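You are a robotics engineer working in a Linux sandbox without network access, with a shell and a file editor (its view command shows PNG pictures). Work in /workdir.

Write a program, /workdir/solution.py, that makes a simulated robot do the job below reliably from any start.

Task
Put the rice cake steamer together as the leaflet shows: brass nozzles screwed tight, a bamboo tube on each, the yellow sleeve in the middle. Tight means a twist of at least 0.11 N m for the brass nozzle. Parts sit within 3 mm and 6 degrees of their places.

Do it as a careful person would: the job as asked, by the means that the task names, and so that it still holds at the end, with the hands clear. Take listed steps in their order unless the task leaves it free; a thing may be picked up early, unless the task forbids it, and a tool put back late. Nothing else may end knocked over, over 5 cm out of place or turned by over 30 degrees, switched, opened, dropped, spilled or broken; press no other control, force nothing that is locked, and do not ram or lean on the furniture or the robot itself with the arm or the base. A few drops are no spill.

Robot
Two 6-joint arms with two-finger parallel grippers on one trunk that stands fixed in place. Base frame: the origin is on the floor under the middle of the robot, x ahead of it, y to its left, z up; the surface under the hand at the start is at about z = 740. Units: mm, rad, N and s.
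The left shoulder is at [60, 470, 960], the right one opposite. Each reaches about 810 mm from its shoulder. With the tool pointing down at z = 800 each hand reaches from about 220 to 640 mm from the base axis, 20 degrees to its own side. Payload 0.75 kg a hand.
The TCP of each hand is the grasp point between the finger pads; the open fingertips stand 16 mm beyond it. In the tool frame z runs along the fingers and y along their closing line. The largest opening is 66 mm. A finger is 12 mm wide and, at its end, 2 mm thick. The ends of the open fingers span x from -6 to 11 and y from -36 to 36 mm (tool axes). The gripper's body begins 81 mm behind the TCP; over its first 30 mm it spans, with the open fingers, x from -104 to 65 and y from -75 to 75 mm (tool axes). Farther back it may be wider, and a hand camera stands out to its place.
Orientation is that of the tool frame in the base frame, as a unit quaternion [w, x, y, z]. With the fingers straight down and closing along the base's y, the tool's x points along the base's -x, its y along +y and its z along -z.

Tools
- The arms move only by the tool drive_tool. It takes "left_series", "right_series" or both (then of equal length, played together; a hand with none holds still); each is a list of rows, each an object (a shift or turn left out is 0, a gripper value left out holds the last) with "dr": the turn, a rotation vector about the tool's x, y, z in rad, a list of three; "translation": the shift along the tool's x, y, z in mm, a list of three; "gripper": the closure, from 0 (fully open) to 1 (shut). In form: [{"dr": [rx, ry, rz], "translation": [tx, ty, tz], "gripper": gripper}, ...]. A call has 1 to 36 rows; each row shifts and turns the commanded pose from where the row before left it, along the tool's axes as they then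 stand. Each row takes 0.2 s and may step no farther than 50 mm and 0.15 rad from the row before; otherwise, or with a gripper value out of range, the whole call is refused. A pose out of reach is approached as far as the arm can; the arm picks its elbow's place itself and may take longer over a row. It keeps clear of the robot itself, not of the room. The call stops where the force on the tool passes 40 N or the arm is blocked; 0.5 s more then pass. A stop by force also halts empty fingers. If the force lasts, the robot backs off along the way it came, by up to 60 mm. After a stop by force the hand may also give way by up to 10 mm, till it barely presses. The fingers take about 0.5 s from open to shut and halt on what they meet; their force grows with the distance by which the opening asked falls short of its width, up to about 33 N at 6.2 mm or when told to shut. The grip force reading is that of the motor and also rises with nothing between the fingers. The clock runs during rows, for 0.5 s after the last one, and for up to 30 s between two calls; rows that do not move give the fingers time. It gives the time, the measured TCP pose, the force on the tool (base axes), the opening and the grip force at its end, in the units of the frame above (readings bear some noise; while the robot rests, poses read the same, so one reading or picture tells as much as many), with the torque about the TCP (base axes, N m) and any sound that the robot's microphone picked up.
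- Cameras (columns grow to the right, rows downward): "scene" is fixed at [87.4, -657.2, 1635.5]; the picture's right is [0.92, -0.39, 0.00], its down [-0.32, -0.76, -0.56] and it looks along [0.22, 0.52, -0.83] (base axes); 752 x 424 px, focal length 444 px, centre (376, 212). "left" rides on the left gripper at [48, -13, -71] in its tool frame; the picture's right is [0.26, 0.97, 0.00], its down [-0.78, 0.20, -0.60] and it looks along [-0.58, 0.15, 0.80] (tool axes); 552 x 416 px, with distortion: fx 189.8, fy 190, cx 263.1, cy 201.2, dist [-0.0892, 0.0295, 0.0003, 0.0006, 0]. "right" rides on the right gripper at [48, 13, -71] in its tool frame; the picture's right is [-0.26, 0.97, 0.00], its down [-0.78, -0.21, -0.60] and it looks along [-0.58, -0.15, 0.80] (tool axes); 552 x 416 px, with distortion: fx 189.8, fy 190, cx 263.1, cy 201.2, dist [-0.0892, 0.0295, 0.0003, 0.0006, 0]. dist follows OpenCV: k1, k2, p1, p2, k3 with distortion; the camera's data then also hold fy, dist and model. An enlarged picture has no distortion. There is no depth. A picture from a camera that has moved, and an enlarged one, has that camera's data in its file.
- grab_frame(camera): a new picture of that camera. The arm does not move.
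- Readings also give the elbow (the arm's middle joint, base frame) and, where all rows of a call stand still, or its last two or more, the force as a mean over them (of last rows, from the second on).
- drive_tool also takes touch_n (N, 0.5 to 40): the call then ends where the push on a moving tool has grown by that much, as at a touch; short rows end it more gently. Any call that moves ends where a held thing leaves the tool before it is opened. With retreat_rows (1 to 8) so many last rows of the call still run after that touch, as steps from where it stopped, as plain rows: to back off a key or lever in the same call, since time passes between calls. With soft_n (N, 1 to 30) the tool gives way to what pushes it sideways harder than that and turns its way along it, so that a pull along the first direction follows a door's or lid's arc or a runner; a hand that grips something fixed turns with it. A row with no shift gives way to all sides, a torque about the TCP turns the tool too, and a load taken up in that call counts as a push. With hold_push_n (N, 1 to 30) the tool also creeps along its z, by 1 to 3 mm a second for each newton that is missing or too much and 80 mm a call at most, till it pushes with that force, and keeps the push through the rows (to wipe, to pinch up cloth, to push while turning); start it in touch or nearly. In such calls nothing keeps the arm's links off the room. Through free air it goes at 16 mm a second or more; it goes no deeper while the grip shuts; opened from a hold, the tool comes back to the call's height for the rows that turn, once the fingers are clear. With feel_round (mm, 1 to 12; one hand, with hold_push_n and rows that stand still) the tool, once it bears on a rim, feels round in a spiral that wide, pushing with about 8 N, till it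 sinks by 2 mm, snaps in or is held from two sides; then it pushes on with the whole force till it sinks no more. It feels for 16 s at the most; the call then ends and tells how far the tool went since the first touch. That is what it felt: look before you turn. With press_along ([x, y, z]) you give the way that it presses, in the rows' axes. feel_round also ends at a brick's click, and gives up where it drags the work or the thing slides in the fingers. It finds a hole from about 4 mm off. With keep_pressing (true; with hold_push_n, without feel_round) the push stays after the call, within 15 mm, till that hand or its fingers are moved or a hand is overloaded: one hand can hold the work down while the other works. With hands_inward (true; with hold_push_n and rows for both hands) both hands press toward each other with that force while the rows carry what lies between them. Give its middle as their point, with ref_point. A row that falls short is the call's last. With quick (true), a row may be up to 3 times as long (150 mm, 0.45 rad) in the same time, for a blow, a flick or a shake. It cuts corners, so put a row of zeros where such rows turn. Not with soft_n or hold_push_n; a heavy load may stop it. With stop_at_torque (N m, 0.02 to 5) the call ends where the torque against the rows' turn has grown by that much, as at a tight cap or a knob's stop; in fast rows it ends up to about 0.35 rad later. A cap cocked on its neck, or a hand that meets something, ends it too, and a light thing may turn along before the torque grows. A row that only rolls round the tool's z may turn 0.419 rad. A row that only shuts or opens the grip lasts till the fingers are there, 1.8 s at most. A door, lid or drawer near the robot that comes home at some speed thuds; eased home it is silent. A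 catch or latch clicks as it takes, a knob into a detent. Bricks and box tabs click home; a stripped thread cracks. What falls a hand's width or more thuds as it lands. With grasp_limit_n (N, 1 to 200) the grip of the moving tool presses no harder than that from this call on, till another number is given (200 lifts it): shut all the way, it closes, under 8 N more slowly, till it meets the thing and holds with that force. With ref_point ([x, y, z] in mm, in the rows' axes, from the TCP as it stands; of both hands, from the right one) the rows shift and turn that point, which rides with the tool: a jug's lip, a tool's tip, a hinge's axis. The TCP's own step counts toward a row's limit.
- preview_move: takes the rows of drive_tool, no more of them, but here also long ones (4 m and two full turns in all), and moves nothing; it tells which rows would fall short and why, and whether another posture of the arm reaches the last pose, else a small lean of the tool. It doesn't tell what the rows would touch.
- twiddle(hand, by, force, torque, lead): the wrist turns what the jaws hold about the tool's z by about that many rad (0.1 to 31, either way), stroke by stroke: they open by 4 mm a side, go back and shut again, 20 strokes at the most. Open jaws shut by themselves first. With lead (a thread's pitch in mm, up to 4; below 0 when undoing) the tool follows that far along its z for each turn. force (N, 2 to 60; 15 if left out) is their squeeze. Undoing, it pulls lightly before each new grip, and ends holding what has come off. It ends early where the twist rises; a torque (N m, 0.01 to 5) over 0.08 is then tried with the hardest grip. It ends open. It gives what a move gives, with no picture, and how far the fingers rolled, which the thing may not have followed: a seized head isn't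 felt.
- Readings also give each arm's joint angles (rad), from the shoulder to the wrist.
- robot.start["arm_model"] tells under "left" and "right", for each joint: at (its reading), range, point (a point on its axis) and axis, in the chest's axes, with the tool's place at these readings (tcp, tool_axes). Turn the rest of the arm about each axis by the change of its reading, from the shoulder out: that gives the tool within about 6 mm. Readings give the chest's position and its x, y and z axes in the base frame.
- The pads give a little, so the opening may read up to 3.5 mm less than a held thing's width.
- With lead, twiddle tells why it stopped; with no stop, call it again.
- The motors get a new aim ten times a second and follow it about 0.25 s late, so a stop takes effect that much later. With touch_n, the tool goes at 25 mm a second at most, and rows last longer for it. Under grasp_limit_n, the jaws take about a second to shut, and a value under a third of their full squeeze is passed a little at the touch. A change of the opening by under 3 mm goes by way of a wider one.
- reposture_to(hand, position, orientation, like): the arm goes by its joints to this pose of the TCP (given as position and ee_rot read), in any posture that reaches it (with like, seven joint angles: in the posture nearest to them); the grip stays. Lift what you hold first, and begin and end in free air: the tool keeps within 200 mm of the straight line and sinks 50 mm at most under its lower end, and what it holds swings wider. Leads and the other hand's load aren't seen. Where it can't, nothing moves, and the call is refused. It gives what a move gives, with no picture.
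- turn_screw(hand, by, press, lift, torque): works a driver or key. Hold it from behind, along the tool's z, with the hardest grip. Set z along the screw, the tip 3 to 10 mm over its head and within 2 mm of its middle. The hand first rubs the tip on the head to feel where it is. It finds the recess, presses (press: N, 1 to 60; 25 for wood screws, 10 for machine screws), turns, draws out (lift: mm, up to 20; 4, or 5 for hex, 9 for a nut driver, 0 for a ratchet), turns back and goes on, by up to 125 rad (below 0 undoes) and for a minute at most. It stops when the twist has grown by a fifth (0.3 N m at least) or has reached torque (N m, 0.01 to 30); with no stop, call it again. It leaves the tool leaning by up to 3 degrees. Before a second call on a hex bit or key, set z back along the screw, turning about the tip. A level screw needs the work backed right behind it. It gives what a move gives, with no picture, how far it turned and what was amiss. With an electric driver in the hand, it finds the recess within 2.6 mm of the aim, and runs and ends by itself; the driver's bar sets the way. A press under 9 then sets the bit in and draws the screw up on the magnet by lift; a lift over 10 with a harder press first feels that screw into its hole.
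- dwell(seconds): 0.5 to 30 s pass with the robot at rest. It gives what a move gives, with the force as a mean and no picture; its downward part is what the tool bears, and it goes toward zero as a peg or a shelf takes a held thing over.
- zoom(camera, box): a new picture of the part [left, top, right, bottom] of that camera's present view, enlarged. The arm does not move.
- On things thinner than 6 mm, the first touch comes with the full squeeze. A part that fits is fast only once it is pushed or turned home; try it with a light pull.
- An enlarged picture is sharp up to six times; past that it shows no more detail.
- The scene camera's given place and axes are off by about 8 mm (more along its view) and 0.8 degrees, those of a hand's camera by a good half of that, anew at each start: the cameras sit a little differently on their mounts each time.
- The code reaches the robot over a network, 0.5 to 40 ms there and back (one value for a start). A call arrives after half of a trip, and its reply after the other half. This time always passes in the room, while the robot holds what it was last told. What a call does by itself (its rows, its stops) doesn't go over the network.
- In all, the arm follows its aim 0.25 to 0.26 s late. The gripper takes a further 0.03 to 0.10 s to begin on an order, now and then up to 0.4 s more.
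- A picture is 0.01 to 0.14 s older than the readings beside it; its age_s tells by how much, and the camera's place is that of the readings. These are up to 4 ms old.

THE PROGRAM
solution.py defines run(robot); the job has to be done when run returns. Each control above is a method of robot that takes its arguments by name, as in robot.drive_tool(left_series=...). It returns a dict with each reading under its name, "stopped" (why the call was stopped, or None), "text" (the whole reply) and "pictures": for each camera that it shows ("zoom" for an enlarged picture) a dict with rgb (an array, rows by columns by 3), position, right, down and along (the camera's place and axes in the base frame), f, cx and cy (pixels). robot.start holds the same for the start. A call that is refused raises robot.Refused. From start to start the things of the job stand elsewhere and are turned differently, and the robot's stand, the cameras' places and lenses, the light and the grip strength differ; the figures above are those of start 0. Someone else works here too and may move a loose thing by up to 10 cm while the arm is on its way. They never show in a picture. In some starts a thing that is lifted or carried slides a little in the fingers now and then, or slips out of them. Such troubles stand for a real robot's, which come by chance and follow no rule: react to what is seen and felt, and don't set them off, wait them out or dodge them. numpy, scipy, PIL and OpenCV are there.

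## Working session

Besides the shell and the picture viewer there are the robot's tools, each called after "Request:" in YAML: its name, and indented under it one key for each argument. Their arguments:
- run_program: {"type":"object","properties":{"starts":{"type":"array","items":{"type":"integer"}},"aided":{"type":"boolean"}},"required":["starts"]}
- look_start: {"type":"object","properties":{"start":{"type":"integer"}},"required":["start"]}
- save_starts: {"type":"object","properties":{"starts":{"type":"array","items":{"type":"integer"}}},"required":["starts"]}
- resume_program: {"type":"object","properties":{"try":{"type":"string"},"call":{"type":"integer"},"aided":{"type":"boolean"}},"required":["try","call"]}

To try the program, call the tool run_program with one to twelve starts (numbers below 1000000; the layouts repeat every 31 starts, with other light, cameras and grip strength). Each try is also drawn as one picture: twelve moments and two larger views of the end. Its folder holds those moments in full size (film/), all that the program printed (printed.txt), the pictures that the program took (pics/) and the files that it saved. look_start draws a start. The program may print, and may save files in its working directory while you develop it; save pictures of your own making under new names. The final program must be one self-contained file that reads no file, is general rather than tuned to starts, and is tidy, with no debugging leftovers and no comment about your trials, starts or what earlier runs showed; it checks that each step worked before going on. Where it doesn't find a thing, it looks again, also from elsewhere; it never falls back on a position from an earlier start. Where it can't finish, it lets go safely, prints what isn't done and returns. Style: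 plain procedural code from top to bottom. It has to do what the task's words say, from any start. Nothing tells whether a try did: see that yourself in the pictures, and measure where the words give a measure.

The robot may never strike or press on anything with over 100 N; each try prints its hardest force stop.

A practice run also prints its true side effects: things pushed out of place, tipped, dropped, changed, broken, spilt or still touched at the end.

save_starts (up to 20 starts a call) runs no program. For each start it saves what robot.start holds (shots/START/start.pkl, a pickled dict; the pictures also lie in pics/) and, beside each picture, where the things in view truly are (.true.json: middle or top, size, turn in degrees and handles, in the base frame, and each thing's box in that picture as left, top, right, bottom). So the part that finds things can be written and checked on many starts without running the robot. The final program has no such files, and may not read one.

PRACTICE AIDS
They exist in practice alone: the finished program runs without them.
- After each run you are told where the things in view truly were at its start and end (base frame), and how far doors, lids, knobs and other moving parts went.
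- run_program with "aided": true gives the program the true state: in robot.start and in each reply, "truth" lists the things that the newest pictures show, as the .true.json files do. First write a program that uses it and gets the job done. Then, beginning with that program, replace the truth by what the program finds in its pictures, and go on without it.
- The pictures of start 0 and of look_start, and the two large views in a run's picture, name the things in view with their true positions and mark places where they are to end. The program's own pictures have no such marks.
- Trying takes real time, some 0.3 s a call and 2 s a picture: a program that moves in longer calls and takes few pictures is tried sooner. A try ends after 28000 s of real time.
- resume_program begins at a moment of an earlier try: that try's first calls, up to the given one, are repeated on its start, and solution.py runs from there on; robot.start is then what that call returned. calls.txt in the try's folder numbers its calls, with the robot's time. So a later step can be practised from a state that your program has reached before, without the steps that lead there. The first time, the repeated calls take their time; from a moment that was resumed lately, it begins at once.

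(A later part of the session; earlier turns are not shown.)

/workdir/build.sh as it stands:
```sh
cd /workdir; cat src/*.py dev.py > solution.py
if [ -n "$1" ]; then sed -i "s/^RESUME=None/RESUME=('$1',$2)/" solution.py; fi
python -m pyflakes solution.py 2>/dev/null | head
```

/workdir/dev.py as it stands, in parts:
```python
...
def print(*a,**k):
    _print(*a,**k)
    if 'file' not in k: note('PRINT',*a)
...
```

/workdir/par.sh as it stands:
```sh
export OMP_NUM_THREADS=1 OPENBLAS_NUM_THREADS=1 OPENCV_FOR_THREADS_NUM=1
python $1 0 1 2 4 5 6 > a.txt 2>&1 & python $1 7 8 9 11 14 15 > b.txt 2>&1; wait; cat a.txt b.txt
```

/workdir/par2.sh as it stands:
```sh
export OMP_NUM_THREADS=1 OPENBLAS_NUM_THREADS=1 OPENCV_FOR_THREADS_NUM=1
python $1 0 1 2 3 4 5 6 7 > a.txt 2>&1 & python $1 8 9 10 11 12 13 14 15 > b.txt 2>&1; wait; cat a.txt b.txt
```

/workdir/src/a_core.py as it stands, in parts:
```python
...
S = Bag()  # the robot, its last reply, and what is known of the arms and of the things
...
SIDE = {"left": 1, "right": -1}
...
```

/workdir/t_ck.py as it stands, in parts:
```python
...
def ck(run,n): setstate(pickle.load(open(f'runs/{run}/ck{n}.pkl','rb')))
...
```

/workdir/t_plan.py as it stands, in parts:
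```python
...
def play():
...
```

```bash
cd /workdir && cat src/i_act.py src/j_main.py
```

```text
# ---------------------------------------------------------------- looking, picking and putting

CLOSE_REACHES, GOOD_FIT = (5, 3, 2, 1.2, 0.8, 0.6), 0.42
LET_GO_BELOW = {"lid": 4.5, "nozzle": 2.5, "tube": 12, "sleeve": 12}  # heights from which a part finds its seat


def look(hand, things):
    """An enlarged view of these things."""
    blank = S.arm[hand].blank
    points = apply(inverse(camera_of(hand, motors(hand))), np.vstack([corners(t) for t in things]))
    size = np.array(blank.usable.shape[::-1], float)
    pixels = project(blank, points)[0].clip(0, size)
    half = size / 2 * np.clip(((np.ptp(pixels, axis=0) + 40) / size).max(), 0.2, 1)
    centre = np.clip((pixels.min(0) + pixels.max(0)) / 2, half, size - half)
    return hand_view(hand, snapshot(hand, np.r_[centre - half, centre + half]))


def measure(view, thing, shift, tilt, variants=np.eye(4)[None]):
    """Fit a thing to a close view. If it doesn't fit well, it is searched for nearby, also in turned variants."""
    others = but(thing, S.things)
    fits = [fit([view], thing.form, thing.pose, shift, tilt, CLOSE_REACHES, others)]
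    if fits[0][1] < 0.6:
        poses, across = at(place(thing.pose)) @ variants @ at(-place(thing.pose)) @ thing.pose, np.arange(-14, 15, 2)
        shifts = grid(across, across, across[1::2] if shift[2] > 2 else [0])
        fits += [fit([view], thing.form, guess, shift, tilt, CLOSE_REACHES[1:], others)
                 for guess in scan([view], thing.form, poses, shifts, 2, others)]
    T, share = max(fits, key=lambda result: result[1])
    if share < GOOD_FIT:
        raise Trouble(f"the {thing} isn't seen where it should be")
    thing.pose = T
    if thing is S.lid:
        follow_lid()


def measure_resting(view, thing):
    flat, level = thing.kind not in HEIGHT, tilt_of(thing.pose) < 0.02 and thing.stud is None and thing is not S.lid
    spin, turns = 3 * (flat or tilt_of(thing.pose) > 1), about(Z, np.radians((0, -4, 4, -8, 8) if flat else (0,)))
    measure(view, thing, (4, 4, 1.5 if level else 2), (0, 0, spin) if level else (2, 2, spin), turns)


def measure_held(hand, view):
    """The thing may have slid or swung between the pads."""
    S.held.pose = tool(hand) @ S.hold
    swings = np.array([frame(turn(angle * tool(hand)[:3, 1]), 0 * Z) for angle in np.radians(np.arange(-20, 21, 5))])
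    measure(view, S.held, (3, 3, 3), (4, 4, 3 * (S.held is S.lid)), swings)
    S.hold = inverse(tool(hand)) @ S.held.pose


def hover_over(thing, T):
    """The tool pose T, raised till the fingertips are over the thing."""
    extra = 0 if thing.kind in HEIGHT else 20
    return at((corners(thing)[:, 2].max() + 16 + 12 + extra - T[2, 3]) * Z) @ T


def grasp(way):
    """Measure a thing from just above, and grip it. Tells whether it stood near enough to the plan for that."""
    hand, thing, size = way.hand, way.thing, GRIPS[way.thing.kind].size
    thing.pose = way.start
    take_turn(hand)
    jaws(hand, size + OPEN_WIDE)
    travel(hand, hover_over(thing, thing.pose @ way.grip))
    measure_resting(look(hand, [thing]), thing)
    T = thing.pose @ way.grip
    if gap(T, way.start @ way.grip)[0] > 7:
        return False
    settle(hand, hover_over(thing, T), within=2.5)
    line(hand, at(5 * Z) @ T, 50)
    settle(hand, T, within=0.9)
    jaws(hand, 0)
    if abs(opening(hand) - size + 1) > 3.5:
        raise Trouble(f"the fingers didn't close on the {thing}")
    S.held, S.hold, S.taken_at = thing, inverse(T) @ thing.pose, T
    return True


def release(hand, spare):
    """Let go, and lift the fingers clear."""
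    thing, S.held = S.held, None
    thing.pose = tool(hand) @ S.hold
    jaws(hand, GRIPS[thing.kind].size + spare)
    line(hand, hover_over(thing, tool(hand)), 60)


def lower(hand, goal, entry, floor=0.0):
    """Lower the held thing till it is down at the floor or bears on something, and give its height over the goal.

    Just over the height of entry it waits till it is in line. A joint may stick for a few steps in free air."""
    def offset():
        return (apply(tool(hand), place(S.hold)) - place(goal)) @ axes

    axes = goal[:3, :3] if tilt_of(goal) < 0.1 else np.eye(3)
    stalled, waits, free_sag = 0, 5 * (entry > 0), S.arm[hand].sag
    while offset()[2] > floor + 0.6 and stalled < (6 if S.reply[hand + "_wrist_force"][2] > 8 else 16):
        before = offset()[2]
        step = np.clip(before - 3, 2.5, 16) if before < entry - 4 else 3.5 if before > entry + 6 else 2.5
        if waits and entry + 0.5 < before < entry + 4 and length(offset()[:2]) > 0.8:
            step, waits = 0.3, waits - 1
        step_to(hand, at(max(before - step, floor - 1) * axes[:, 2]) @ goal @ inverse(S.hold))
        sunk = before - offset()[2]
        stalled = 0 if sunk > 0.6 * step else stalled + min(step - sunk, step)
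    S.arm[hand].sag = free_sag
    return offset()[2]


def aim_at(view, under, goal):
    """Measure what a thing is to go on, and move the goal along with that."""
    before = under.pose
    measure_resting(view, under)
    return under.pose @ inverse(before) @ goal


def put(way):
    """Bring the held thing over its goal, measure both there, and lower it. If it sticks, try a little aside."""
    hand, thing, under, goal = way.hand, way.thing, way.under, way.goal
    for attempt in range(7):
        if thing is S.lid:  # it hides the boiler from straight above
            across = np.arange(-120, 121, 30)
            shifts = grid(across, across, (60, 100))
            travel(hand, viewpoint([under], [hand], at(shifts) @ goal @ inverse(S.hold), length(shifts) / 80)[1])
            thing.pose = tool(hand) @ S.hold
            goal = aim_at(look(hand, [under]), under, goal)
        travel(hand, at((way.entry + HOVER) * Z) @ goal @ inverse(S.hold))
        thing.pose = tool(hand) @ S.hold
        view = look(hand, [thing, under] if under else [thing])
        measure_held(hand, view)
        if under and thing is not S.lid:
            goal = aim_at(view, under, goal)
        if gap(S.hold, inverse(way.grip))[1] > 0.35:
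            raise Trouble(f"the {thing} has swung in the fingers")
        aim = at(apply(about(Z, 2.5 * attempt), 2 * X * (attempt > 1))) @ goal
        settle(hand, at((way.entry + HOVER) * Z) @ aim @ inverse(S.hold), place(S.hold), 2.5)
        left = lower(hand, aim, way.entry, -7 * (thing is S.lid))
        if left < -6.4:
            raise Trouble(f"nothing bears the {thing}")
        if left < (LET_GO_BELOW[thing.kind] if under else 7):
            return
    raise Trouble(f"the {thing} doesn't go down into its place")


def carry(way):
    """Move a thing, and see that it has come to rest as it should."""
    hand, thing = way.hand, way.thing
    if not grasp(way):
        return
    thing.stud = None
    put(way)
    release(hand, OPEN_NARROW if way.under else OPEN_WIDE)
    if thing is S.lid:
        S.lid_on, S.checked = True, False
        follow_lid()
    elif way.under:
        thing.pose = at((way.entry - ENTRY[thing.kind]) * Z) @ thing.pose
        measure(look(hand, [thing]), thing, (3, 3, 2), (2, 2, 0))
        note_stud(thing)
        if thing.stud is None:
            raise Trouble(f"the {thing} doesn't sit on its stud")
        S.checked = bool(loose_parts())
    else:
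        if tilt_of(thing.pose) < 1:
            thing.pose = at([*apply(thing.pose, 10 * Z)[:2], level_at(place(thing.pose))])
        measure_resting(look(hand, [thing]), thing)
        straighten(thing)


def drag(way, goal):
    """Slide the boiler over the table, by its wall or by the lid that sits on it."""
    hand, thing = way.hand, way.thing
    if not grasp(way):
        return
    start, S.taken_at = tool(hand) @ S.hold, None
    goal = at((start - goal)[2, 3] * Z) @ goal
    lift = at(6 * Z * (thing is S.boiler))
    far, angle = gap(start, goal)
    poses = [lift @ between(start, goal, share) @ inverse(S.hold) for share in eased((far + 150 * angle) / 9)]
    drive(hand, backward(hand, np.array(poses)))
    settle(hand, goal @ inverse(S.hold), place(S.hold), 2.5)
    release(hand, OPEN_NARROW)
    if thing is S.lid:
        join_lid_and_boiler(thing.pose)
        S.checked = False
    else:
        thing.pose = at([*place(thing.pose)[:2], place(way.start)[2]]) @ about(Z, yaw_of(thing.pose))
        measure_resting(look_down_on([thing]), thing)


def look_down_on(things):
    """A view of the boiler, or of the lid and the boiler, from well above."""
    heading, lean, distance = grid(np.radians(np.arange(0, 360, 30)), np.radians((0, 14, 28)), (130, 170, 210)).T
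    poses = pointing(middle(things[0]), yaw_of(things[0].pose) + heading, lean) @ at(-distance[:, None] * Z)
    hand, T = viewpoint(things, list(SIDE), poses, distance / 60)
    take_turn(hand)
    jaws(hand, WIDEST)
    travel(hand, T)
    return look(hand, things + mounted_parts())


# ---------------------------------------------------------------- screwing

PITCH, STROKE, SPIGOT_GRIP = 1.5, 5.4, 31.5
FREE_TURN = 4.6 * np.pi  # a nozzle that has just been put on turns freely for at least this far
WRIST_STIFFNESS = 7.3  # N m for each rad that the last joint lags behind its aim
TWIST_ENOUGH, TWIST_LEAST = 0.17, 0.135  # N m; the job asks for 0.11


def twist(hand):
    return SIDE[hand] * (motors(hand)[5] - S.arm[hand].aim[5]) * WRIST_STIFFNESS


def screw_stroke(hand, turned):
    """Turn the gripped nozzle through one stroke. Gives the turn so far, and whether it has come up tight."""
    idle, last, end = np.mean(S.arm[hand].idle_twists), 0, turned + STROKE
    while turned < end - 0.01:
        step = min(0.8 if turned < FREE_TURN and last < 0.1 else 0.27, end - turned)
        roll(hand, step, step * PITCH / (2 * np.pi))
        turned, now = turned + step, twist(hand) - idle
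        if now > TWIST_ENOUGH or min(now, last) > TWIST_LEAST:
            roll(hand, 0.25)
            return turned, True
        last = now
    return turned, False


def screw(nozzle):
    """Screw a nozzle down by its spigot, stroke by stroke, till the twist shows that it is tight."""
    hand = min(SIDE, key=lambda hand: length(place(nozzle.pose) - shoulder(hand)))
    wrist = backward(hand, pointing(place(nozzle.pose) + SPIGOT_GRIP * Z))[5] - S.arm[hand].offsets[5]

    def pose(height):
        return pointing(apply(nozzle.pose, 24 * Z) + (height - 24) * Z, STROKE / 2 - SIDE[hand] * wrist)

    take_turn(hand)
    jaws(hand, 34)
    travel(hand, pose(SPIGOT_GRIP + 30))
    turned = 0
    for _ in range(8):
        measure(look(hand, [nozzle]), nozzle, (3, 3, 2), (2, 2, 0))
        line(hand, pose(SPIGOT_GRIP + 4), 40)
        settle(hand, pose(SPIGOT_GRIP), within=0.5)
        roll(hand, 0.1)
        S.arm[hand].idle_twists.append(twist(hand))
        jaws(hand, 0)
        if abs(opening(hand) - GRIPS["nozzle"].size + 1) > 3.5:
            raise Trouble("the fingers didn't close on the nozzle")
        roll(hand, 0, 2.0)
        turned, tight = screw_stroke(hand, turned)
        jaws(hand, 34)
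        rise(hand, 9, 40)
        roll(hand, SIDE[hand] * motors(hand)[5] - STROKE / 2)
        if tight:
            measure(look(hand, [nozzle]), nozzle, (3, 3, 2), (2, 2, 0))
            offset = place(nozzle.pose) - place(seat("nozzle", nozzle.stud))
            nozzle.tight = bool(offset[2] < (0.9 if turned > FREE_TURN else 0.6) * THREAD)
            if nozzle.tight:
                join_lid_and_boiler(at(offset) @ S.lid.pose)
                return
    raise Trouble("a nozzle doesn't come up tight")


# ---------------------------------------------------------------- the job

MOST_STEPS, MOST_TROUBLES = 80, 14
MISHAPS = Trouble, ValueError, cv2.error  # the last two where a fit or a plan has nothing to go by
# Poses of the left hand for looking over the table: x, y, z, heading and lean. The right hand mirrors them.
SURVEY = np.array([(250, 180, 1020, -20, 0), (340, 70, 960, -35, 0), (455, 30, 960, -25, 25), (470, 170, 990, 15, 20),
                   (570, 300, 960, -85, 5), (450, 330, 950, -20, 25), (470, 470, 960, 10, 20), (330, 480, 980, 25, 5),
                   (330, 330, 950, -50, 5), (250, 470, 1050, 0, 0)], float)


def survey_pictures(hand):
    """Pictures from all over the hand's side; each further survey takes them from somewhere else."""
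    take_turn(hand)
    jaws(hand, WIDEST)
    heights, pictures = height_map(S.things, [2 * TRAVEL_MARGIN]), []
    elsewhere = np.random.default_rng(S.troubles).uniform(-1, 1, SURVEY.shape) * (25, 35, 0, 25, 0) * (S.troubles > 0)
    for x, y, z, heading, lean in SURVEY + elsewhere:
        T = pointing([x, SIDE[hand] * y, z], np.radians(SIDE[hand] * heading), np.radians(lean))
        T = at(max(0, 30 - headroom(heights, T[None], hand_cloud(WIDEST)).min()) * Z) @ T
        if slack(hand, backward(hand, T)) > 0:
            travel(hand, T)
            pictures.append(snapshot(hand))
    return pictures


def survey():
    """Look over the whole table. The first survey that finds the things also calibrates the arms."""
    pictures = {hand: survey_pictures(hand) for hand in SIDE}
    first = S.table is None
    if first:
        for hand in SIDE:
            find_mount(hand, pictures[hand])
    views = [hand_view(hand, picture) for hand in SIDE for picture in pictures[hand]]
    if first:
        errors, firm, spots = calibrate(views)
        for hand, arm in S.arm.items():
            balance_colours(hand, views)
            view = next(v for v in views if v.hand == hand)
            arm.blank = Bag(camera=np.eye(4), f=view.f, centre=view.centre, lens=view.lens, usable=view.usable)
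    find_things(views)
    found = but(None, [S.boiler, S.lid] * (not S.lid_on) + S.boards + loose_parts())
    level = [thing for thing in found if straighten(thing)]
    if first:
        refine(views, level, errors, firm)
        for thing in found:
            if thing not in level:
                confirm(views, thing)
        S.clutter = find_clutter(spots)
        S.table = cv2.convexHull(np.vstack([corners(t)[:, :2] for t in level]).astype(np.float32))
    for thing in S.things:
        if thing.pose is None:
            raise Trouble(f"the {thing} isn't found")
    S.lid_on, S.checked, S.surveyed = bool(lid_offset() < 15), False, True
    for thing in loose_parts():
        note_stud(thing)


def set_aside(thing, keep_off, target=None):
    """Set a part down somewhere else. If the hand can't get at a thing, a near neighbour goes first."""
    def distance(part):
        return length(corners(thing)[:, :2] - middle(part)[:2]).min()

    way = way_aside(pick_options(thing), keep_off, target) if thing.kind in HEIGHT else None
    for neighbour in sorted(but(thing, loose_parts()), key=distance):
        if not way and distance(neighbour) < 115:
            way = way_aside(pick_options(neighbour), np.vstack([keep_off, corners(thing)]))
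    if not way:
        raise Trouble(f"no hand gets at the {thing}")
    carry(way)


def bring_boiler(path):
    """Slide the boiler along a path. What is in the way is set aside first."""
    blocking = in_the_way(path)
    thing, own_path = (S.lid, path @ LID_SEAT) if S.lid_on else (S.boiler, path)
    way = None if blocking else way_to_drag(thing, own_path)
    if way:
        drag(way, own_path[-1])
    else:
        part = min(blocking or loose_parts(), key=lambda t: length(place(path) - middle(t)).min() - corners(t)[:, 2].max())
        set_aside(part, np.vstack(stud_places(path)))


def mount(choices):
    """Of these pairs of a thing and a stud, do the easiest. A part that is awkward is first set down somewhere better."""
    options, target, studs = [], None, stud_places(S.boiler.pose)
    for thing, stud in choices:
        if target is None or thing.kind == "sleeve":
            target = mounting(thing, stud)
        way = way_to_mount(pick_options(thing), target)
        options.append((way.cost if way else np.inf, way, thing, target))
    cost, way, thing, target = min(options, key=lambda option: option[0])
    if way is None:
        set_aside(thing, studs, target)
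    else:
        aside = cost > 7 and thing.kind in HEIGHT and way_aside(pick_options(thing), studs, target)
        carry(aside if aside and aside.onward + 3 < cost else way)


def lid_is_seated(view):
    """The boiler's handles tell whether the lid sits in the middle and all the way down."""
    measure_resting(view, S.lid)
    x, y, z = place(S.lid.pose @ inverse(LID_SEAT))
    guesses = at([[x, y, z], [x, y, S.boiler.pose[2, 3]]]) @ about(Z, yaw_of(S.lid.pose))
    T, share = max((fit([view], S.boiler.form, guess, (4, 4, 2.5), (0, 0, 0.5), CLOSE_REACHES, but(S.boiler, S.things))
                    for guess in guesses), key=lambda result: result[1])
    if share > GOOD_FIT:
        S.boiler.pose = T
    return share > GOOD_FIT and lid_offset() < 4.5 and tilt_of(S.lid.pose) < 0.028


def is_in_place(view, part):
    T, share = fit([view], part.form, part.pose, (2, 2, 2), (1, 1, 0), CLOSE_REACHES, but(part, S.things))
    return share > FAIR_FIT and sits_on(part.stud, part.kind, T)


def check_steamer():
    """Measure all that has been put together. What seems amiss is looked at from two more sides."""
    seated, doubtful = False, [part for part in mounted_parts() if part.kind != "nozzle"]
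    for _ in range(3):
        view = look_down_on([S.lid, S.boiler] + doubtful * seated)
        seated = seated or lid_is_seated(view)
        doubtful = [part for part in doubtful if not is_in_place(view, part)]
        if seated and not doubtful:
            break
        shun()
    S.lid_on = S.checked = seated
    if seated:
        join_lid_and_boiler(S.lid.pose)
        for part in doubtful:
            part.stud = None
        if doubtful:
            raise Trouble(f"the {doubtful[0]} isn't on its stud any more")


def bare(kind):
    """The studs that lack a part of this kind, from right to left."""
    return sorted((stud for stud in range(len(STUDS)) if not mounted(kind, stud)), key=lambda stud: seat(kind, stud)[1, 3])


def stud_for(part):
    """The leaflet shows the red sleeve on the left, the yellow one in the middle, the green one on the right."""
    if part.colour == "yellow":
        return 1
    studs = [stud for stud in bare(part.kind) if stud != 1 or part.kind != "sleeve"]
    return studs[0] if part.colour in ("brass", "green") else studs[-1]


def next_step():
    """The next step, as words and a function; None when all is done. The parts go on in the leaflet's order."""
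    untightened = [t for t in S.things if t.kind == "nozzle" and not t.tight]
    if not S.surveyed:
        return "looking over the table", survey
    if S.lid_on and not S.checked:
        return "checking the steamer", check_steamer
    if untightened and (S.lid_on or S.lid.pose[2, 3] < TABLE + RIM / 2):
        badly_placed = out_of_reach(S.boiler.pose) > (16 if S.lid_on else 8) or np.isinf(lid_strain(S.boiler.pose))
        path = boiler_path() if badly_placed else None
        if path is not None:
            return "drawing the boiler within reach", lambda: bring_boiler(path)
    for part in loose_parts():
        way = not S.lid_on and lies_near(part, S.boiler.pose) and way_aside(pick_options(part), stud_places(S.boiler.pose))
        if way:
            return "making room round the boiler", lambda: carry(way)
    if not S.lid_on:
        return "putting the lid on", lambda: mount([(S.lid, None)])
    for nozzle in untightened:
        if nozzle.stud is not None:
            return "screwing a nozzle tight", lambda: screw(nozzle)
    for kind in HEIGHT:
        if bare(kind):
            return f"putting the {kind}s on", lambda: mount([(t, stud_for(t)) for t in loose_parts() if t.kind == kind])
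    return None


def let_go():
    """Set down what is held where it was taken, open the hand and lift it."""
    hand = S.hand
    try:
        if S.held and S.taken_at is not None and opening(hand) > GRIPS[S.held.kind].size - 5:
            travel(hand, at(HOVER * Z) @ S.taken_at)
            lower(hand, S.taken_at @ S.hold, 0)
            S.held.pose = S.taken_at @ S.hold
    except (*MISHAPS, S.robot.Refused) as trouble:
        print(f"While setting down the {S.held}: {trouble}.")
    S.held = None
    try:
        jaws(hand, opening(hand) + OPEN_NARROW)
        park(hand)
    except (*MISHAPS, S.robot.Refused) as trouble:
        print(f"While lifting the hand: {trouble}.")


def what_is_left():
    left = ["the lid isn't on"] * (not S.lid_on) + [f"a {part} isn't on" for part in loose_parts()]
    left += ["a nozzle isn't tight" for part in mounted_parts() if part.kind == "nozzle" and not part.tight]
    return ", ".join(left) or "the last check and the clearing of the hands"


def begin(robot):
    S.robot, S.reply = robot, robot.start
    S.arm = {hand: Bag(offsets=np.zeros(6), shunned=[], idle_twists=[]) for hand in SIDE}
    S.boiler, S.lid, S.boards = Thing("boiler"), Thing("lid"), [Thing("nozzle board"), Thing("tube board")]
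    S.things = [S.boiler, S.lid] + [Thing(kind, colour) for kind, colour in ROUND_PARTS]
    S.clutter, S.table, S.hand, S.held, S.hold = [], None, "left", None, None
    S.surveyed, S.lid_on, S.checked, S.troubles = False, False, False, 0
    for hand in SIDE:
        forget_aim(hand)


def run(robot):
    begin(robot)
    for _ in range(MOST_STEPS):
        doing = "planning"
        try:
            step = next_step()
            if step is None:
                for hand in SIDE:
                    park(hand)
                print("The steamer is put together.")
                return
            doing, action = step
            action()
        except (*MISHAPS, robot.Refused) as trouble:
            print(f"While {doing}: {trouble}.")
            S.surveyed, S.troubles = False, S.troubles + 1
            shun()
            let_go()
            if S.troubles > MOST_TROUBLES:
                break
    let_go()
    print(f"Not done: {what_is_left()}.")
```

```bash
cd /workdir && cat dev.py t_plan.py t_find.py t_ck.py off.py ed.py t_resurvey.py
```

```text
import pickle as _pk, time as _tm, resource as _rs
np.set_printoptions(suppress=True,precision=2,linewidth=200)
RESUME=None
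_tr=open('trace.txt','w')
def note(*a): print(f"{getattr(S.robot,'n',0)} {S.reply['time']:.0f}s",*a,file=_tr,flush=True)
_print=print
def print(*a,**k):
    _print(*a,**k)
    if 'file' not in k: note('PRINT',*a)
class Logged:
    def __init__(s,robot,n=0):
        s.r=robot;s.start=robot.start;s.Refused=robot.Refused;s.n=n;s.truth=robot.start.get('truth');s.f=open('log.pkl','wb');s.put('start',{},robot.start)
    def put(s,name,k,r):
        r=dict(r)
        r['pictures']={c:{**p,'rgb':cv2.imencode('.png',p['rgb'],[cv2.IMWRITE_PNG_COMPRESSION,1])[1]} for c,p in r.get('pictures',{}).items()}
        _pk.dump((name,k,r),s.f);s.f.flush()
    def __getattr__(s,name):
        def f(**k):
            r=getattr(s.r,name)(**k);s.n+=1;s.put(name,k,r)
            if r.get('pictures') and 'truth' in r: s.truth=r['truth']
            if r.get('stopped') or r.get('sound'): note('EVENT',r.get('stopped'),r.get('sound'))
            return r
        return f
def state(): return {**{k:v for k,v in vars(S).items() if k not in('robot','reply','things','boards','boiler','lid','held')},'all':[{k:v for k,v in vars(t).items() if k!='form'} for t in S.things+S.boards]}
def setstate(d):
    al=[]
    for v in d.pop('all'): t=Thing(v['kind'],v['colour']);vars(t).update(v);al.append(t)
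    vars(S).update(d);S.things,S.boards=al[:-2],al[-2:];S.boiler,S.lid=al[:2];S.held=None
def sketch(view,t,name):
    a=view.rgb.copy();a[~view.usable]//=2
    p,_=visible_edges(view,t.form,t.pose,but(t,S.things))
    for u in project(view,p)[0]: cv2.circle(a,tuple(int(v*16) for v in u),12,(255,0,255),-1,cv2.LINE_AA,4)
    cv2.imwrite(f'd{S.robot.n:04d}_{name}.jpg',a[...,::-1])
def pp(T): return f"{np.round(T[:3,3],1)} z{np.round(np.degrees(T[:2,2]),1)} yaw{np.degrees(np.arctan2(T[1,0],T[0,0])):.1f}"
def true_of(t):
    c=[u for u in S.robot.truth or [] if u['name'].endswith(t.kind) and (t.colour or '') in u['name']]
    if not c: return ''
    u=min(c,key=lambda u:length(middle(t)-u['centre']));return f"TRUE {u['centre']} {u['yaw']} T{u['tilt']}".replace('.0','')
def wrap(name):
    def deco(f):
        old=globals()[name];globals()[name]=lambda *a,**k:f(old,*a,**k)
    return deco
_last=[0]
@wrap('fit')
def _(old,*a,**k):
    r=old(*a,**k);_last[0]=max(_last[0],r[1]);return r
@wrap('measure')
def _(old,view,t,*a,**k):
    b=t.pose;_last[0]=0
    try: return old(view,t,*a,**k)
    finally: sketch(view,t,t.kind);note('  meas',t,pp(t.pose),'d',np.round(place(t.pose)-place(b),1),f'{_last[0]:.2f}',true_of(t))
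@wrap('next_step')
def _(old):
    if S.reply['time']>CAP: raise Cap()
    _pk.dump(state(),open(f'ck{S.robot.n}.pkl','wb'));r=old();note('STEP',r and r[0],f'cpu {_tm.process_time():.0f}',f'lid {lid_offset():.1f}' if S.lid_on else '');return r
@wrap('grasp')
def _(old,w):
    note(' grasp',w.hand,w.thing,f'lean {np.degrees(np.pi-tilt_of(w.grip)):.0f} cost {w.cost:.1f}',pp(w.start),'to',pp(w.goal) if hasattr(w,'goal') else '')
    r=old(w);note('  gripped',r,opening(w.hand),S.reply[w.hand+'_grasp_force']);return r
@wrap('lower')
def _(old,h,g,e,*a):
    del _st[:];n=S.robot.n;r=old(h,g,e,*a);o=np.array([apply(inverse(g)@T,place(S.hold)) for T in _st or [tool(h)]]);k=np.argmin(abs(o[:,2]-e))
    note(f'  lowered {r:.1f} in {S.robot.n-n} at entry {length(o[k,:2]):.1f} end {length(o[-1,:2]):.1f}',S.reply[h+'_wrist_force']);return r
_st=[]
@wrap('step_to')
def _(old,h,T):
    old(h,T);_st.append(tool(h))
@wrap('survey')
def _(old):
    n=S.troubles
    try: return old()
    finally:
        note('SURVEY',n,[np.degrees(a.offsets).round(1).tolist() for a in S.arm.values()])
        for t in S.things: note('   ',t,t.stud,t.pose is not None and pp(t.pose))
_tw=[]
@wrap('twist')
def _(old,h):
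    r=old(h);_tw.append(r);return r
@wrap('screw_stroke')
def _(old,h,t,*a):
    del _tw[:-1];p=place(tool(h));r=old(h,t,*a);note(f'  stroke {h} {r[0]/6.283:.2f} idle {_tw[0]:.2f}',np.round(np.array(_tw[1:])-_tw[0],2),np.round(place(tool(h))-p,1),opening(h),S.reply[h+'_grasp_force']);return r
CAP=2100
class Cap(Exception): pass
@wrap('begin')
def _(old,robot):
    if not RESUME: return old(robot)
    setstate(_pk.load(open(f'/workdir/runs/{RESUME[0]}/ck{RESUME[1]}.pkl','rb')));S.robot=robot;S.reply=robot.start
@wrap('run')
def _(old,robot):
    try: old(Logged(robot,RESUME[1] if RESUME else 0))
    except Cap: print('CAP',what_is_left())
    finally: print(f"time {S.reply['time']:.0f} cpu {_tm.process_time():.0f} MB {_rs.getrusage(0).ru_maxrss/1000:.0f}")
@wrap('let_go')
def _(old):
    import sys,traceback
    if sys.exc_info()[0] and not isinstance(sys.exc_info()[1],Trouble): traceback.print_exc(file=_tr)
    old()
@wrap('lid_is_seated')
def _(old,v):
    r=old(v);sketch(v,S.boiler,'handles');note('  seated',r,f'{lid_offset():.1f} {np.degrees(tilt_of(S.lid.pose)):.1f}',pp(S.boiler.pose),true_of(S.boiler));return r
@wrap('is_in_place')
def _(old,v,t):
    _last[0]=0;r=old(v,t);note('  in place',t,r,f'{_last[0]:.2f}',true_of(t));return r
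# planning only: things jump to their goals
__name__='x';exec(open('t_find.py').read())
def world(s):
    init();tr=truth(s);S.arm={h:Bag(offsets=np.zeros(6)) for h in SIDE};S.clutter=[];S.held=S.hold=None;S.checked=False
    for t in S.things+S.boards:
        u=next(u for u in tr if u['name'].endswith(t.kind) and (t.colour or '') in u['name']);tr.remove(u)
        if t.kind in HEIGHT: t.pose=at(u['centre'])@about(Z,D(u['yaw']))@about(Y,D(u['tilt']))@at(-HEIGHT[t.kind]/2*Z)
        else: t.pose=at([*u['centre'][:2],u['foot_top_z'][0]])@about(Z,D(u['yaw']))
        if t.kind in HEIGHT and not u['tilt']: t.pose[2,3]=u['foot_top_z'][0]
        pass
    for t in loose_parts(): straighten(t)
    S.table=cv2.convexHull(np.vstack([corners(t)[:,:2] for t in S.things+S.boards]).astype(np.float32))
def lean(way):
    return f"{np.degrees(np.pi-tilt_of(way.grip)):.0f}"
def carry(way):
    t=way.thing;t.pose=way.goal
    out.append(f"{way.hand[0].upper()}:{t.kind[0]}{lean(way)}"+('' if way.under else f">{place(way.goal)[:2].astype(int)}")+f"({way.cost:.1f})"+(f"drop{ENTRY[t.kind]-way.entry:.0f}" if way.under and ENTRY[t.kind]-way.entry>1 else ''))
    if t is S.lid: S.lid_on=True;join_lid_and_boiler(t.pose)
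    elif way.under: t.pose=at((way.entry-ENTRY[t.kind])*Z)@t.pose;note_stud(t);assert t.stud is not None
def drag(way,goal):
    path=[goal]
    way.thing.pose=path[-1];out.append(f"{way.hand[0].upper()}:drag{lean(way)}x{way.grip[0,3]:.0f}>{place(path[-1])[:2].astype(int)}y{np.degrees(yaw_of(path[-1]))%180:.0f}({way.cost:.1f})")
def screw(n): n.tight=True;follow_lid()
def check_steamer(): S.checked=True
def play():
    global out
    out=[];t0=time.time()
    try:
        for k in range(40):
            st=next_step()
            if not st: break
            st[1]()
        else: out.append('LOOP')
    except Trouble as e: out.append('FAIL '+str(e))
    return f"{time.time()-t0:.0f}s "+' '.join(out)
if sys.argv[0]=='t_plan.py':
  for s in map(int,sys.argv[1:]):
    world(s);print(s,play(),flush=True)
exec(open('off.py').read())
def init():
    S.table=None;S.lid_on=False
    S.things=[Thing('boiler'),Thing('lid')]+[Thing(*kc) for kc in ROUND_PARTS];S.boiler,S.lid=S.things[:2];S.boards=[Thing('nozzle board'),Thing('tube board')]
def compare(s):
    tr=truth(s);es=[];out=[]
    for t in but(None,S.things+S.boards):
        c=[u for u in tr if u['name'].endswith(t.kind) and (t.colour or '').replace('brass','') in u['name']]
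        m=apply(t.pose,HEIGHT.get(t.kind,0)/2*Z);u=min(c,key=lambda u:length(m[:2]-u['centre'][:2]));es.append((t,u,m[:2]-u['centre'][:2]))
    e0=np.median([e for _,_,e in es],0)
    for t,u,e in es:
        dy=(np.degrees(yaw_of(t.pose))-u['yaw']+90*(1+('board' in t.kind)))%(180*(1+('board' in t.kind)))-90*(1+('board' in t.kind))
        bad=length(e-e0)>5 or abs(np.degrees(tilt_of(t.pose))-u['tilt'])>4 or (t.kind not in HEIGHT and abs(dy)>2)
        out.append(f"{t.kind[0]}{length(e-e0):.0f}"+(f"[BAD {t.kind} {pp(t.pose)} true {u['centre']} {u['yaw']} {u['tilt']}]" if bad else f"(T{np.degrees(tilt_of(t.pose)):.0f}/{u['tilt']})" if u['tilt'] else ''))
    return f"{len(es)} {e0} "+' '.join(out)
if __name__=='__main__':
  for s in map(int,sys.argv[1:]):
    views,(errors,firm,spots)=cal(s);t0=time.time();ts=[];init()
    for h in SIDE: balance_colours(h,views)
    find_things(views);ts.append(time.time()-t0)
    level=[t for t in but(None,S.things+S.boards) if straighten(t)]
    o=[S.arm[h].offsets for h in SIDE]
    refine(views,level,errors,firm);ts.append(time.time()-t0)
    for t in but(None,S.things):
        if t not in level: confirm(views,t)
    S.clutter=find_clutter(spots)
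    print(s,np.round(ts),compare(s),'clutter',len(S.clutter),np.degrees(S.arm['left'].offsets-o[0]).round(1),flush=True)
    pickle.dump((S.arm,[t.pose for t in S.things+S.boards],S.clutter),open(f'w{s}.pkl','wb'))
exec(open('off.py').read())
def setstate(d):
    al=[]
    for v in d.pop('all'): t=Thing(v['kind'],v['colour']);vars(t).update(v);al.append(t)
    vars(S).update(d);S.things,S.boards=al[:-2],al[-2:];S.boiler,S.lid=al[:2];S.held=None
def ck(run,n): setstate(pickle.load(open(f'runs/{run}/ck{n}.pkl','rb')))
def plot(name='m.png',extra=()):
    im=np.full((700,1300,3),255,np.uint8)
    def px(p): return np.c_[650-p[:,1],850-p[:,0]].astype(np.int32)
    for t in S.boards+but(None,S.things):
        col={'red':(0,0,255),'green':(0,160,0),'yellow':(0,200,255),'brass':(0,100,150),'bamboo':(100,180,200)}.get(t.colour,(0,0,0))
        for pc in solids(t.form): cv2.polylines(im,[cv2.convexHull(px(apply(t.pose,pc)))],True,col,1+(t.kind in HEIGHT))
    for c in S.clutter: cv2.polylines(im,[cv2.convexHull(px(c))],True,(200,0,200),1)
    for h in SIDE: cv2.circle(im,tuple(int(v) for v in px(shoulder(h)[None])[0]),572,(200,200,200),1)
    for c in extra:
        for u in px(c): cv2.circle(im,tuple(int(v) for v in u),1,(255,0,0),-1)
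    cv2.imwrite(name,im)
import glob,json,pickle,sys,time
for _f in sorted(glob.glob('/workdir/src/*.py')): exec(compile(open(_f).read(),_f,'exec'))
from rl import load
from mont import mont
np.set_printoptions(suppress=True,precision=2,linewidth=200)
D=np.radians
SV=[0,1,2,4,5,6,7,8,9,11,14,15]
def draw(view,items,k=1.0,others=(),gam=1):
    a=cv2.resize((255*(view.rgb/255)**gam).astype(np.uint8),None,fx=k,fy=k,interpolation=cv2.INTER_CUBIC)
    a[cv2.resize(view.usable.astype(np.uint8),a.shape[1::-1])==0]//=2
    for form,T in items:
        p,t=visible_edges(view,form,T,others)
        for u in project(view,p)[0]: cv2.circle(a,tuple(int(v*16) for v in (u+.5)*k-.5),14,(255,0,255),-1,cv2.LINE_AA,4)
    return a
def truth(s):
    th={}
    for c in ['scene','left','right']:
        for t in json.load(open(f'/workdir/shots/{s}/pics/000_{c}.true.json'))['things']: th[(t['name'],tuple(t['centre']))]=t
    out=list(th.values());nb={4:(507,288,-84),6:(420,385,-93),7:(477,439,-84)}.get(s)
    if nb: out.append(dict(name='nozzle board',centre=[*nb[:2],756],yaw=nb[2],tilt=0,size=[270,250,32],foot_top_z=[740,772]))
    return out
def shots_of(d,n=10):
    L=load(d);S.arm={h:Bag(offsets=np.zeros(6)) for h in SIDE};S.reply=L[0][2];raw={h:[] for h in SIDE}
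    for nm,k,r in L:
        if 'left_opening' in r: S.reply=r
        h=k.get('camera')
        if nm=='grab_frame' and h in SIDE and len(raw[h])<n: raw[h].append({**r['pictures'][h],"angles": motors(h), "width": opening(h), "tool": read_pose(h)})
    return raw
def surveyed(d,n=10):
    raw=shots_of(d,n)
    for h in SIDE: find_mount(h,raw[h])
    views=[hand_view(h,c) for h in SIDE for c in raw[h]]
    return views,calibrate(views)
def cal(s):
    S.arm,views,spots=pickle.load(open(f'sv{s}.pkl','rb'))
    for v in views:
        w=make_view({'rgb':v.rgb,'f':1,'cx':0,'cy':0},None,None);v.gx,v.gy,v.faint=w.gx,w.gy,w.faint
    return views,spots
def save(s,views,spots):
    pickle.dump((S.arm,[Bag(**{k:x for k,x in vars(v).items() if k not in('gx','gy')}) for v in views],spots),open(f'sv{s}.pkl','wb'))
def pp(T): return f"{np.round(T[:3,3],1)} z{np.round(np.degrees(T[:2,2]),1)} yaw{np.degrees(np.arctan2(T[1,0],T[0,0])):.1f}"
import re
def sub(f,a,b,n=1):
    f='/workdir/src/'+f;s=open(f).read()
    assert s.count(a)>=1,(f,a[:60])
    assert n!=1 or s.count(a)==1,('many',f,a[:60])
    open(f,'w').write(s.replace(a,b))
def fn(f,name,text):
    """replace (or delete) a top-level function"""
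    f='/workdir/src/'+f;s=open(f).read()
    m=re.search(r'^def '+name+r'\(.*?(?=^\S|\Z)',s.replace('\ndef '+name+'(','\ndef '+name+'(',1),re.S|re.M)
    i=s.index('\ndef '+name+'(')+1
    m=re.search(r'\n\n\n(?=\S)',s[i:]);j=i+m.end() if m else len(s)
    text=text.strip('\n')
    s=s[:i]+((text+('\n\n\n' if m else '\n')) if text else '')+s[j:]
    open(f,'w').write(s.rstrip('\n')+'\n')
exec(open('t_views.py').read())
def surveys(run):
    L=load(run,False);cks=sorted(int(f[2:-4]) for f in os.listdir('runs/'+run) if f.startswith('ck'));out=[]
    for line in open(f'runs/{run}/trace.txt'):
        m=re.match(r'(\d+) \d+s SURVEY (\d+)',line)
        if m and int(m[2]) and any(c<int(m[1]) for c in cks): out.append((int(m[1]),int(m[2]),max(c for c in cks if c<int(m[1]))))
    return L,out
def pictures_at(L,n):
    P={h:[] for h in SIDE};i=n
    while L[i][0]!='zoom' and i>0 and sum(map(len,P.values()))<20 and i>n-66:
        name,k,r=L[i]
        if name=='grab_frame':
            S.reply=L[i-1][2];h=k['camera'];pic=dict(r['pictures'][h]);pic['rgb']=cv2.imdecode(pic['rgb'],1)
            P[h].append({**pic,"angles": motors(h), "width": opening(h), "tool": read_pose(h)})
        i-=1
    return P
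def truth_at(L,n):
    th={}
    for i in range(n-62,n+1):
        if L[i][0]=='grab_frame':
            for u in L[i][2].get('truth',[]): th[(u['name'],tuple(np.round(np.array(u['centre'])/6)))]=u
    return list(th.values())
def miss(t,tr):
    c=[u for u in tr if u['name'].endswith(t.kind) and (t.colour or '') in u['name']]
    return min([length(middle(t)[:2]-u['centre'][:2]) for u in c]+[999]) if t.pose is not None else -1
```

```bash
cd /workdir && python - <<'E'
import re
s=open('t_plan.py').read()
s=s.replace("S.arm={h:Bag(offsets=np.zeros(6)) for h in SIDE};S.clutter=[]","S.arm={h:Bag(offsets=np.zeros(6),shunned=[],idle_twists=[]) for h in SIDE};S.surveyed=True;S.troubles=0;S.hand='left';S.clutter=[]")
open('t_plan.py','w').write(s)
s=open('t_ck.py').read()
s=s.replace("S.boiler,S.lid=al[:2];S.held=None","S.boiler,S.lid=al[:2];S.held=None;S.surveyed=True\n    for a in S.arm.values(): vars(a).setdefault('shunned',[]);vars(a).setdefault('idle_twists',[])\n    vars(S).setdefault('troubles',0);vars(S).setdefault('hand','left')")
open('t_ck.py','w').write(s)
E
time sh par.sh t_find.py; time sh par2.sh t_plan.py
```

```text
0 [13. 17.] 13 [-0.7  -3.16] b1 l2 s4 s3 s2 t1 t2 t1 n3 n4 n2 n3 t3 clutter 269 [ 0.1 -0.1  0.2 -0.  -0.2 -0.1]
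1 [16. 19.] 13 [0.73 1.15] b2 l1 s1 s0 s1 t1 t1(T89/90) t0 n1(T20/20) n2 n1 n0 t1 clutter 283 [-0.1 -0.3  0.3  0.  -0.1 -0.2]
2 [13. 16.] 13 [-1.17  3.98] b4 l4 s2 s2 s3 t3 t0 t1 n4 n2 n3 n4 t2 clutter 275 [-0.   0.   0.   0.1  0.2 -0.2]
4 [15. 18.] 13 [ 1.18 -1.34] b1 l1 s1 s1 s1 t2 t1 t1 n1(T24/23) n0 n0(T17/16) n1 t1 clutter 263 [-0.2 -0.1  0.6  0.1 -0.4 -0.3]
5 [14. 17.] 13 [-2.38 -2.01] b1 l1 s2(T90/90) s2 s2 t2 t2 t0 n1 n2 n2(T17/18) n2 t1 clutter 264 [ 0.2 -0.8 -0.1  0.   0.6 -0.1]
6 [21. 24.] 13 [4.88 0.24] b3 l5(T5/6) s1 s1 s1 t1 t2 t0 n3 n5 n2 n4 t0 clutter 273 [-0.3 -0.5  0.6  0.1 -0.1 -0.3]
7 [16. 19.] 13 [-3.88  2.05] b2 l1 s2 s2 s1 t1 t3 t3 n2 n1 n3 n1 t2 clutter 292 [-0.2  0.  -0.3  0.1  0.5 -0.2]
8 [19. 22.] 13 [ 3.81 -3.44] b0 l0 s1 s1 s0 t2(T91/90) t3 t2 n1 n0 n0(T22/21) n1 t1 clutter 242 [-0.7 -0.5  1.3  0.4 -1.  -1. ]
9 [20. 23.] 13 [2.59 1.48] b3 l2 s2 s0 s1(T90/90) t1 t0 t0 n2 n2 n1 n0 t1 clutter 290 [ 0.  -0.1 -0.  -0.   0.1  0. ]
11 [14. 18.] 13 [ 0.53 -5.15] b1 l4 s3 s3 s3 t2 t2 t1 n7[BAD nozzle [457.5 355.7 747.2] z[ 5.5 20.2] yaw90.0 true [452.0, 366.0, 763.0] 14.0 21] n4 n5[BAD nozzle [420.7 263.3 750. ] z[0. 0.] yaw0.0 true [415.0, 267.0, 767.0] -99.0 0] n5[BAD nozzle board [496.8 196.2 740. ] z[0. 0.] yaw-104.9 true [491.0, 202.0, 756.0] -104.0 0] t3 clutter 258 [-0.  -0.4  0.1  0.   0.1 -0.1]
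14 [19. 22.] 13 [-4.35  2.49] b2 l4 s2 s0 s2 t2 t2 t1 n1 n2 n4 n3 t1 clutter 194 [-0.2 -0.1 -0.1 -0.1  0.2 -0.2]
15 [17. 19.] 13 [ 6.75 -1.67] b0 l2 s2 s0 s1 t2 t1 t1 n2 n1 n1(T16/15) n3 t1 clutter 274 [ 0.1  0.2  0.1 -0.1 -0.4 -0.2]
0 12s R:t35>[ 345 -285](0.6) R:drag0x0>[352 -92]y40(0.0) L:l0(1.3) R:n10(0.7) L:n20(1.5) L:n20(1.5) R:t35(0.2) R:t35(0.2) R:t35(0.2) R:s40(0.6) R:s50(1.6) R:s50(3.9)
1 15s L:drag12x-2>[400  28]y50(0.6) L:l0(0.2) L:n0(0.7) L:n0(0.3) L:n20(2.3) R:t35(0.1) R:t35(0.3) R:t90>[ 450 -300](14.3) R:t35(0.2) R:s40(0.6) R:s60(5.0) R:s40>[330 165](5.8) L:s40(0.5)
2 9s L:drag12x-2>[384  20]y90(0.6) L:l0(0.4) L:n20(1.1) L:n0(0.4) L:n0(0.3) R:t35(0.3) R:t35(0.2) R:t35(0.3) R:s40(0.5) R:s50(1.7) R:s60(3.4)
3 10s L:drag0x-0>[424  36]y90(0.0) L:l0(0.3) R:n10(0.6) L:n0(0.4) L:n30(1.7) L:t35(0.5) R:t35(0.2) R:t35(0.2) R:s40(0.7) R:s50(1.7) R:s60(6.8)
4 12s R:s40>[ 570 -270](2.7) R:t35>[ 465 -225](1.2) L:drag24x38>[424 -36]y100(2.4) L:l10(1.0) L:n30(3.1) L:n20(1.4) L:n0(1.1) R:t35(0.2) R:t35(0.2) R:t35(0.1) R:s40(0.6) R:s40(1.1) R:s50(1.6)
5 29s L:t35>[420 255](1.8) R:n20>[ 465 -195](3.4) L:drag24x-38>[400  28]y100(3.3) L:l0(0.4) R:n0(0.2) L:n0(0.5) L:n0(0.6) L:t35(0.1) L:t35(0.1) R:t35(0.2) R:s40(0.6) R:s50(1.7) R:s50(2.5)
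6 11s L:drag0x0>[384  36]y90(0.0) L:l0(0.4) L:n10(0.8) L:n0(0.3) L:n10(1.3) L:t35(0.1) R:t35(0.2) R:t35(0.2) R:s40(0.7) R:s40(4.3) R:s40>[555 -30](4.9) L:s40(2.6)
7 18s L:drag0x-35>[448 156]y90(2.0) L:l0(0.2) L:n0(0.3) L:n0(0.3) L:n0(0.3) L:t35(0.3) L:t35(0.4) R:t35(0.5) R:s40(0.8) L:s50(1.5) L:s15(4.0)
8 21s R:t35>[ 390 -240](2.1) R:drag24x3>[392 -20]y120(1.2) L:l10(1.0) L:n30(1.9) L:n10(0.9) L:n20(1.4) R:t35(0.3) R:t35(0.4) R:t45(1.9) R:s40(0.6) R:s40(1.2) R:s50(2.1)
9 35s R:s28>[ 540 -195](3.7) R:s60>[ 390 -225](9.9) L:n0>[390 315](2.4) R:drag35x40>[384  20]y90(3.7) L:l0(0.3) L:n10(1.4) L:n0(0.3) L:n0(0.3) R:t35(0.3) R:t35(0.2) R:t35(0.2) R:s40(0.5) R:s50(1.6) R:s50(5.2)drop40
10 7s L:l20(1.5) R:n0(0.5) R:n20(1.3) L:n0(0.9) R:t35(0.3) R:t35(0.3) R:t35(0.3) R:s40(0.5) R:s50(2.0) R:s60(2.1)
11 9s R:t35>[ 585 -225](2.1) R:drag12x-2>[368 -44]y80(0.6) L:l0(0.3) L:n30(1.8) L:n10(0.8) L:n0(0.3) R:t35(0.1) R:t35(0.2) R:t35(0.2) R:s40(0.6) R:s50(2.1) R:s50(2.8)
12 18s R:n0>[ 360 -225](1.0) R:drag12x2>[400 -28]y90(1.1) L:l0(0.9) R:n0(0.2) L:n10(1.1) L:n10(1.4) L:t35(0.1) R:t35(0.1) R:t35(0.1) R:s40(1.3) R:s50(1.6) R:s50(1.7)
13 16s L:t45>[570   0](2.8) R:n10>[ 450 -375](3.9) R:drag0x0>[400 -28]y80(0.5) L:l0(0.3) R:n0(0.2) L:n10(0.8) L:n0(0.3) R:t35(0.2) R:t35(0.2) R:t45(1.4) R:s40(0.6) R:s50(1.7) R:s50(6.1)
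14 27s L:n0>[330 315](1.8) L:drag0x-0>[400  84]y50(0.0) L:l0(0.2) L:n0(0.3) L:n0(0.4) L:n10(0.6) L:t35(0.5) R:t35(0.4) L:t35(0.7) R:s40(0.5) L:s40(6.6) R:s40>[ 375 -150](7.7) L:s60(5.4)
15 10s R:n0>[ 510 -195](0.9) R:drag12x-2>[376 -28]y90(1.7) L:l0(0.3) R:n0(0.1) L:n10(0.8) L:n0(0.3) R:t35(0.1) R:t35(0.2) R:t35(0.2) R:s40(0.5) R:s50(1.5) R:s50(3.3)
real	2m8.693s
user	3m56.164s
sys	0m3.785s

real	2m23.789s
user	4m16.360s
sys	0m3.432s
```

```bash
cd /workdir && cat > t_x.py <<'E'
exec(open('t_plan.py').read())
exec(open('t_ck.py').read().split('\n',1)[1])
for r,n in (('023_start0',111),('023_start1',494),('023_start9',1046)):
    try:
        ck(r,n);print(r,n,play(),flush=True)
    except Exception as e:
        import traceback;traceback.print_exc()
E
OMP_NUM_THREADS=1 python t_x.py; df -h /workdir | tail -1; du -sh runs
```

```text
023_start0 111 9s R:drag0x-0>[376 -68]y10(0.0) L:l10(0.8) R:n10(0.7) L:n20(1.4) L:n30(2.0) R:t35(0.1) R:t35(0.2) R:t35(0.3) R:s40(1.2) R:s28(2.5) R:s60(2.9)
023_start1 494 7s L:n20(2.3) R:t35(0.1) R:t35(0.3) R:t65(5.0) R:s40(0.5) R:s50(1.6) R:s28(6.3)drop40
023_start9 1046 1s FAIL no hand gets at the yellow sleeve
/dev/vda        252G  3.5G   78G   5% /
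1.9G	runs
```

```bash
cd /workdir && sh build.sh && rm -rf runs/00[1-4]* runs/01[0-8]*/film 2>/dev/null; ls runs | wc -l
```

```text
45
```

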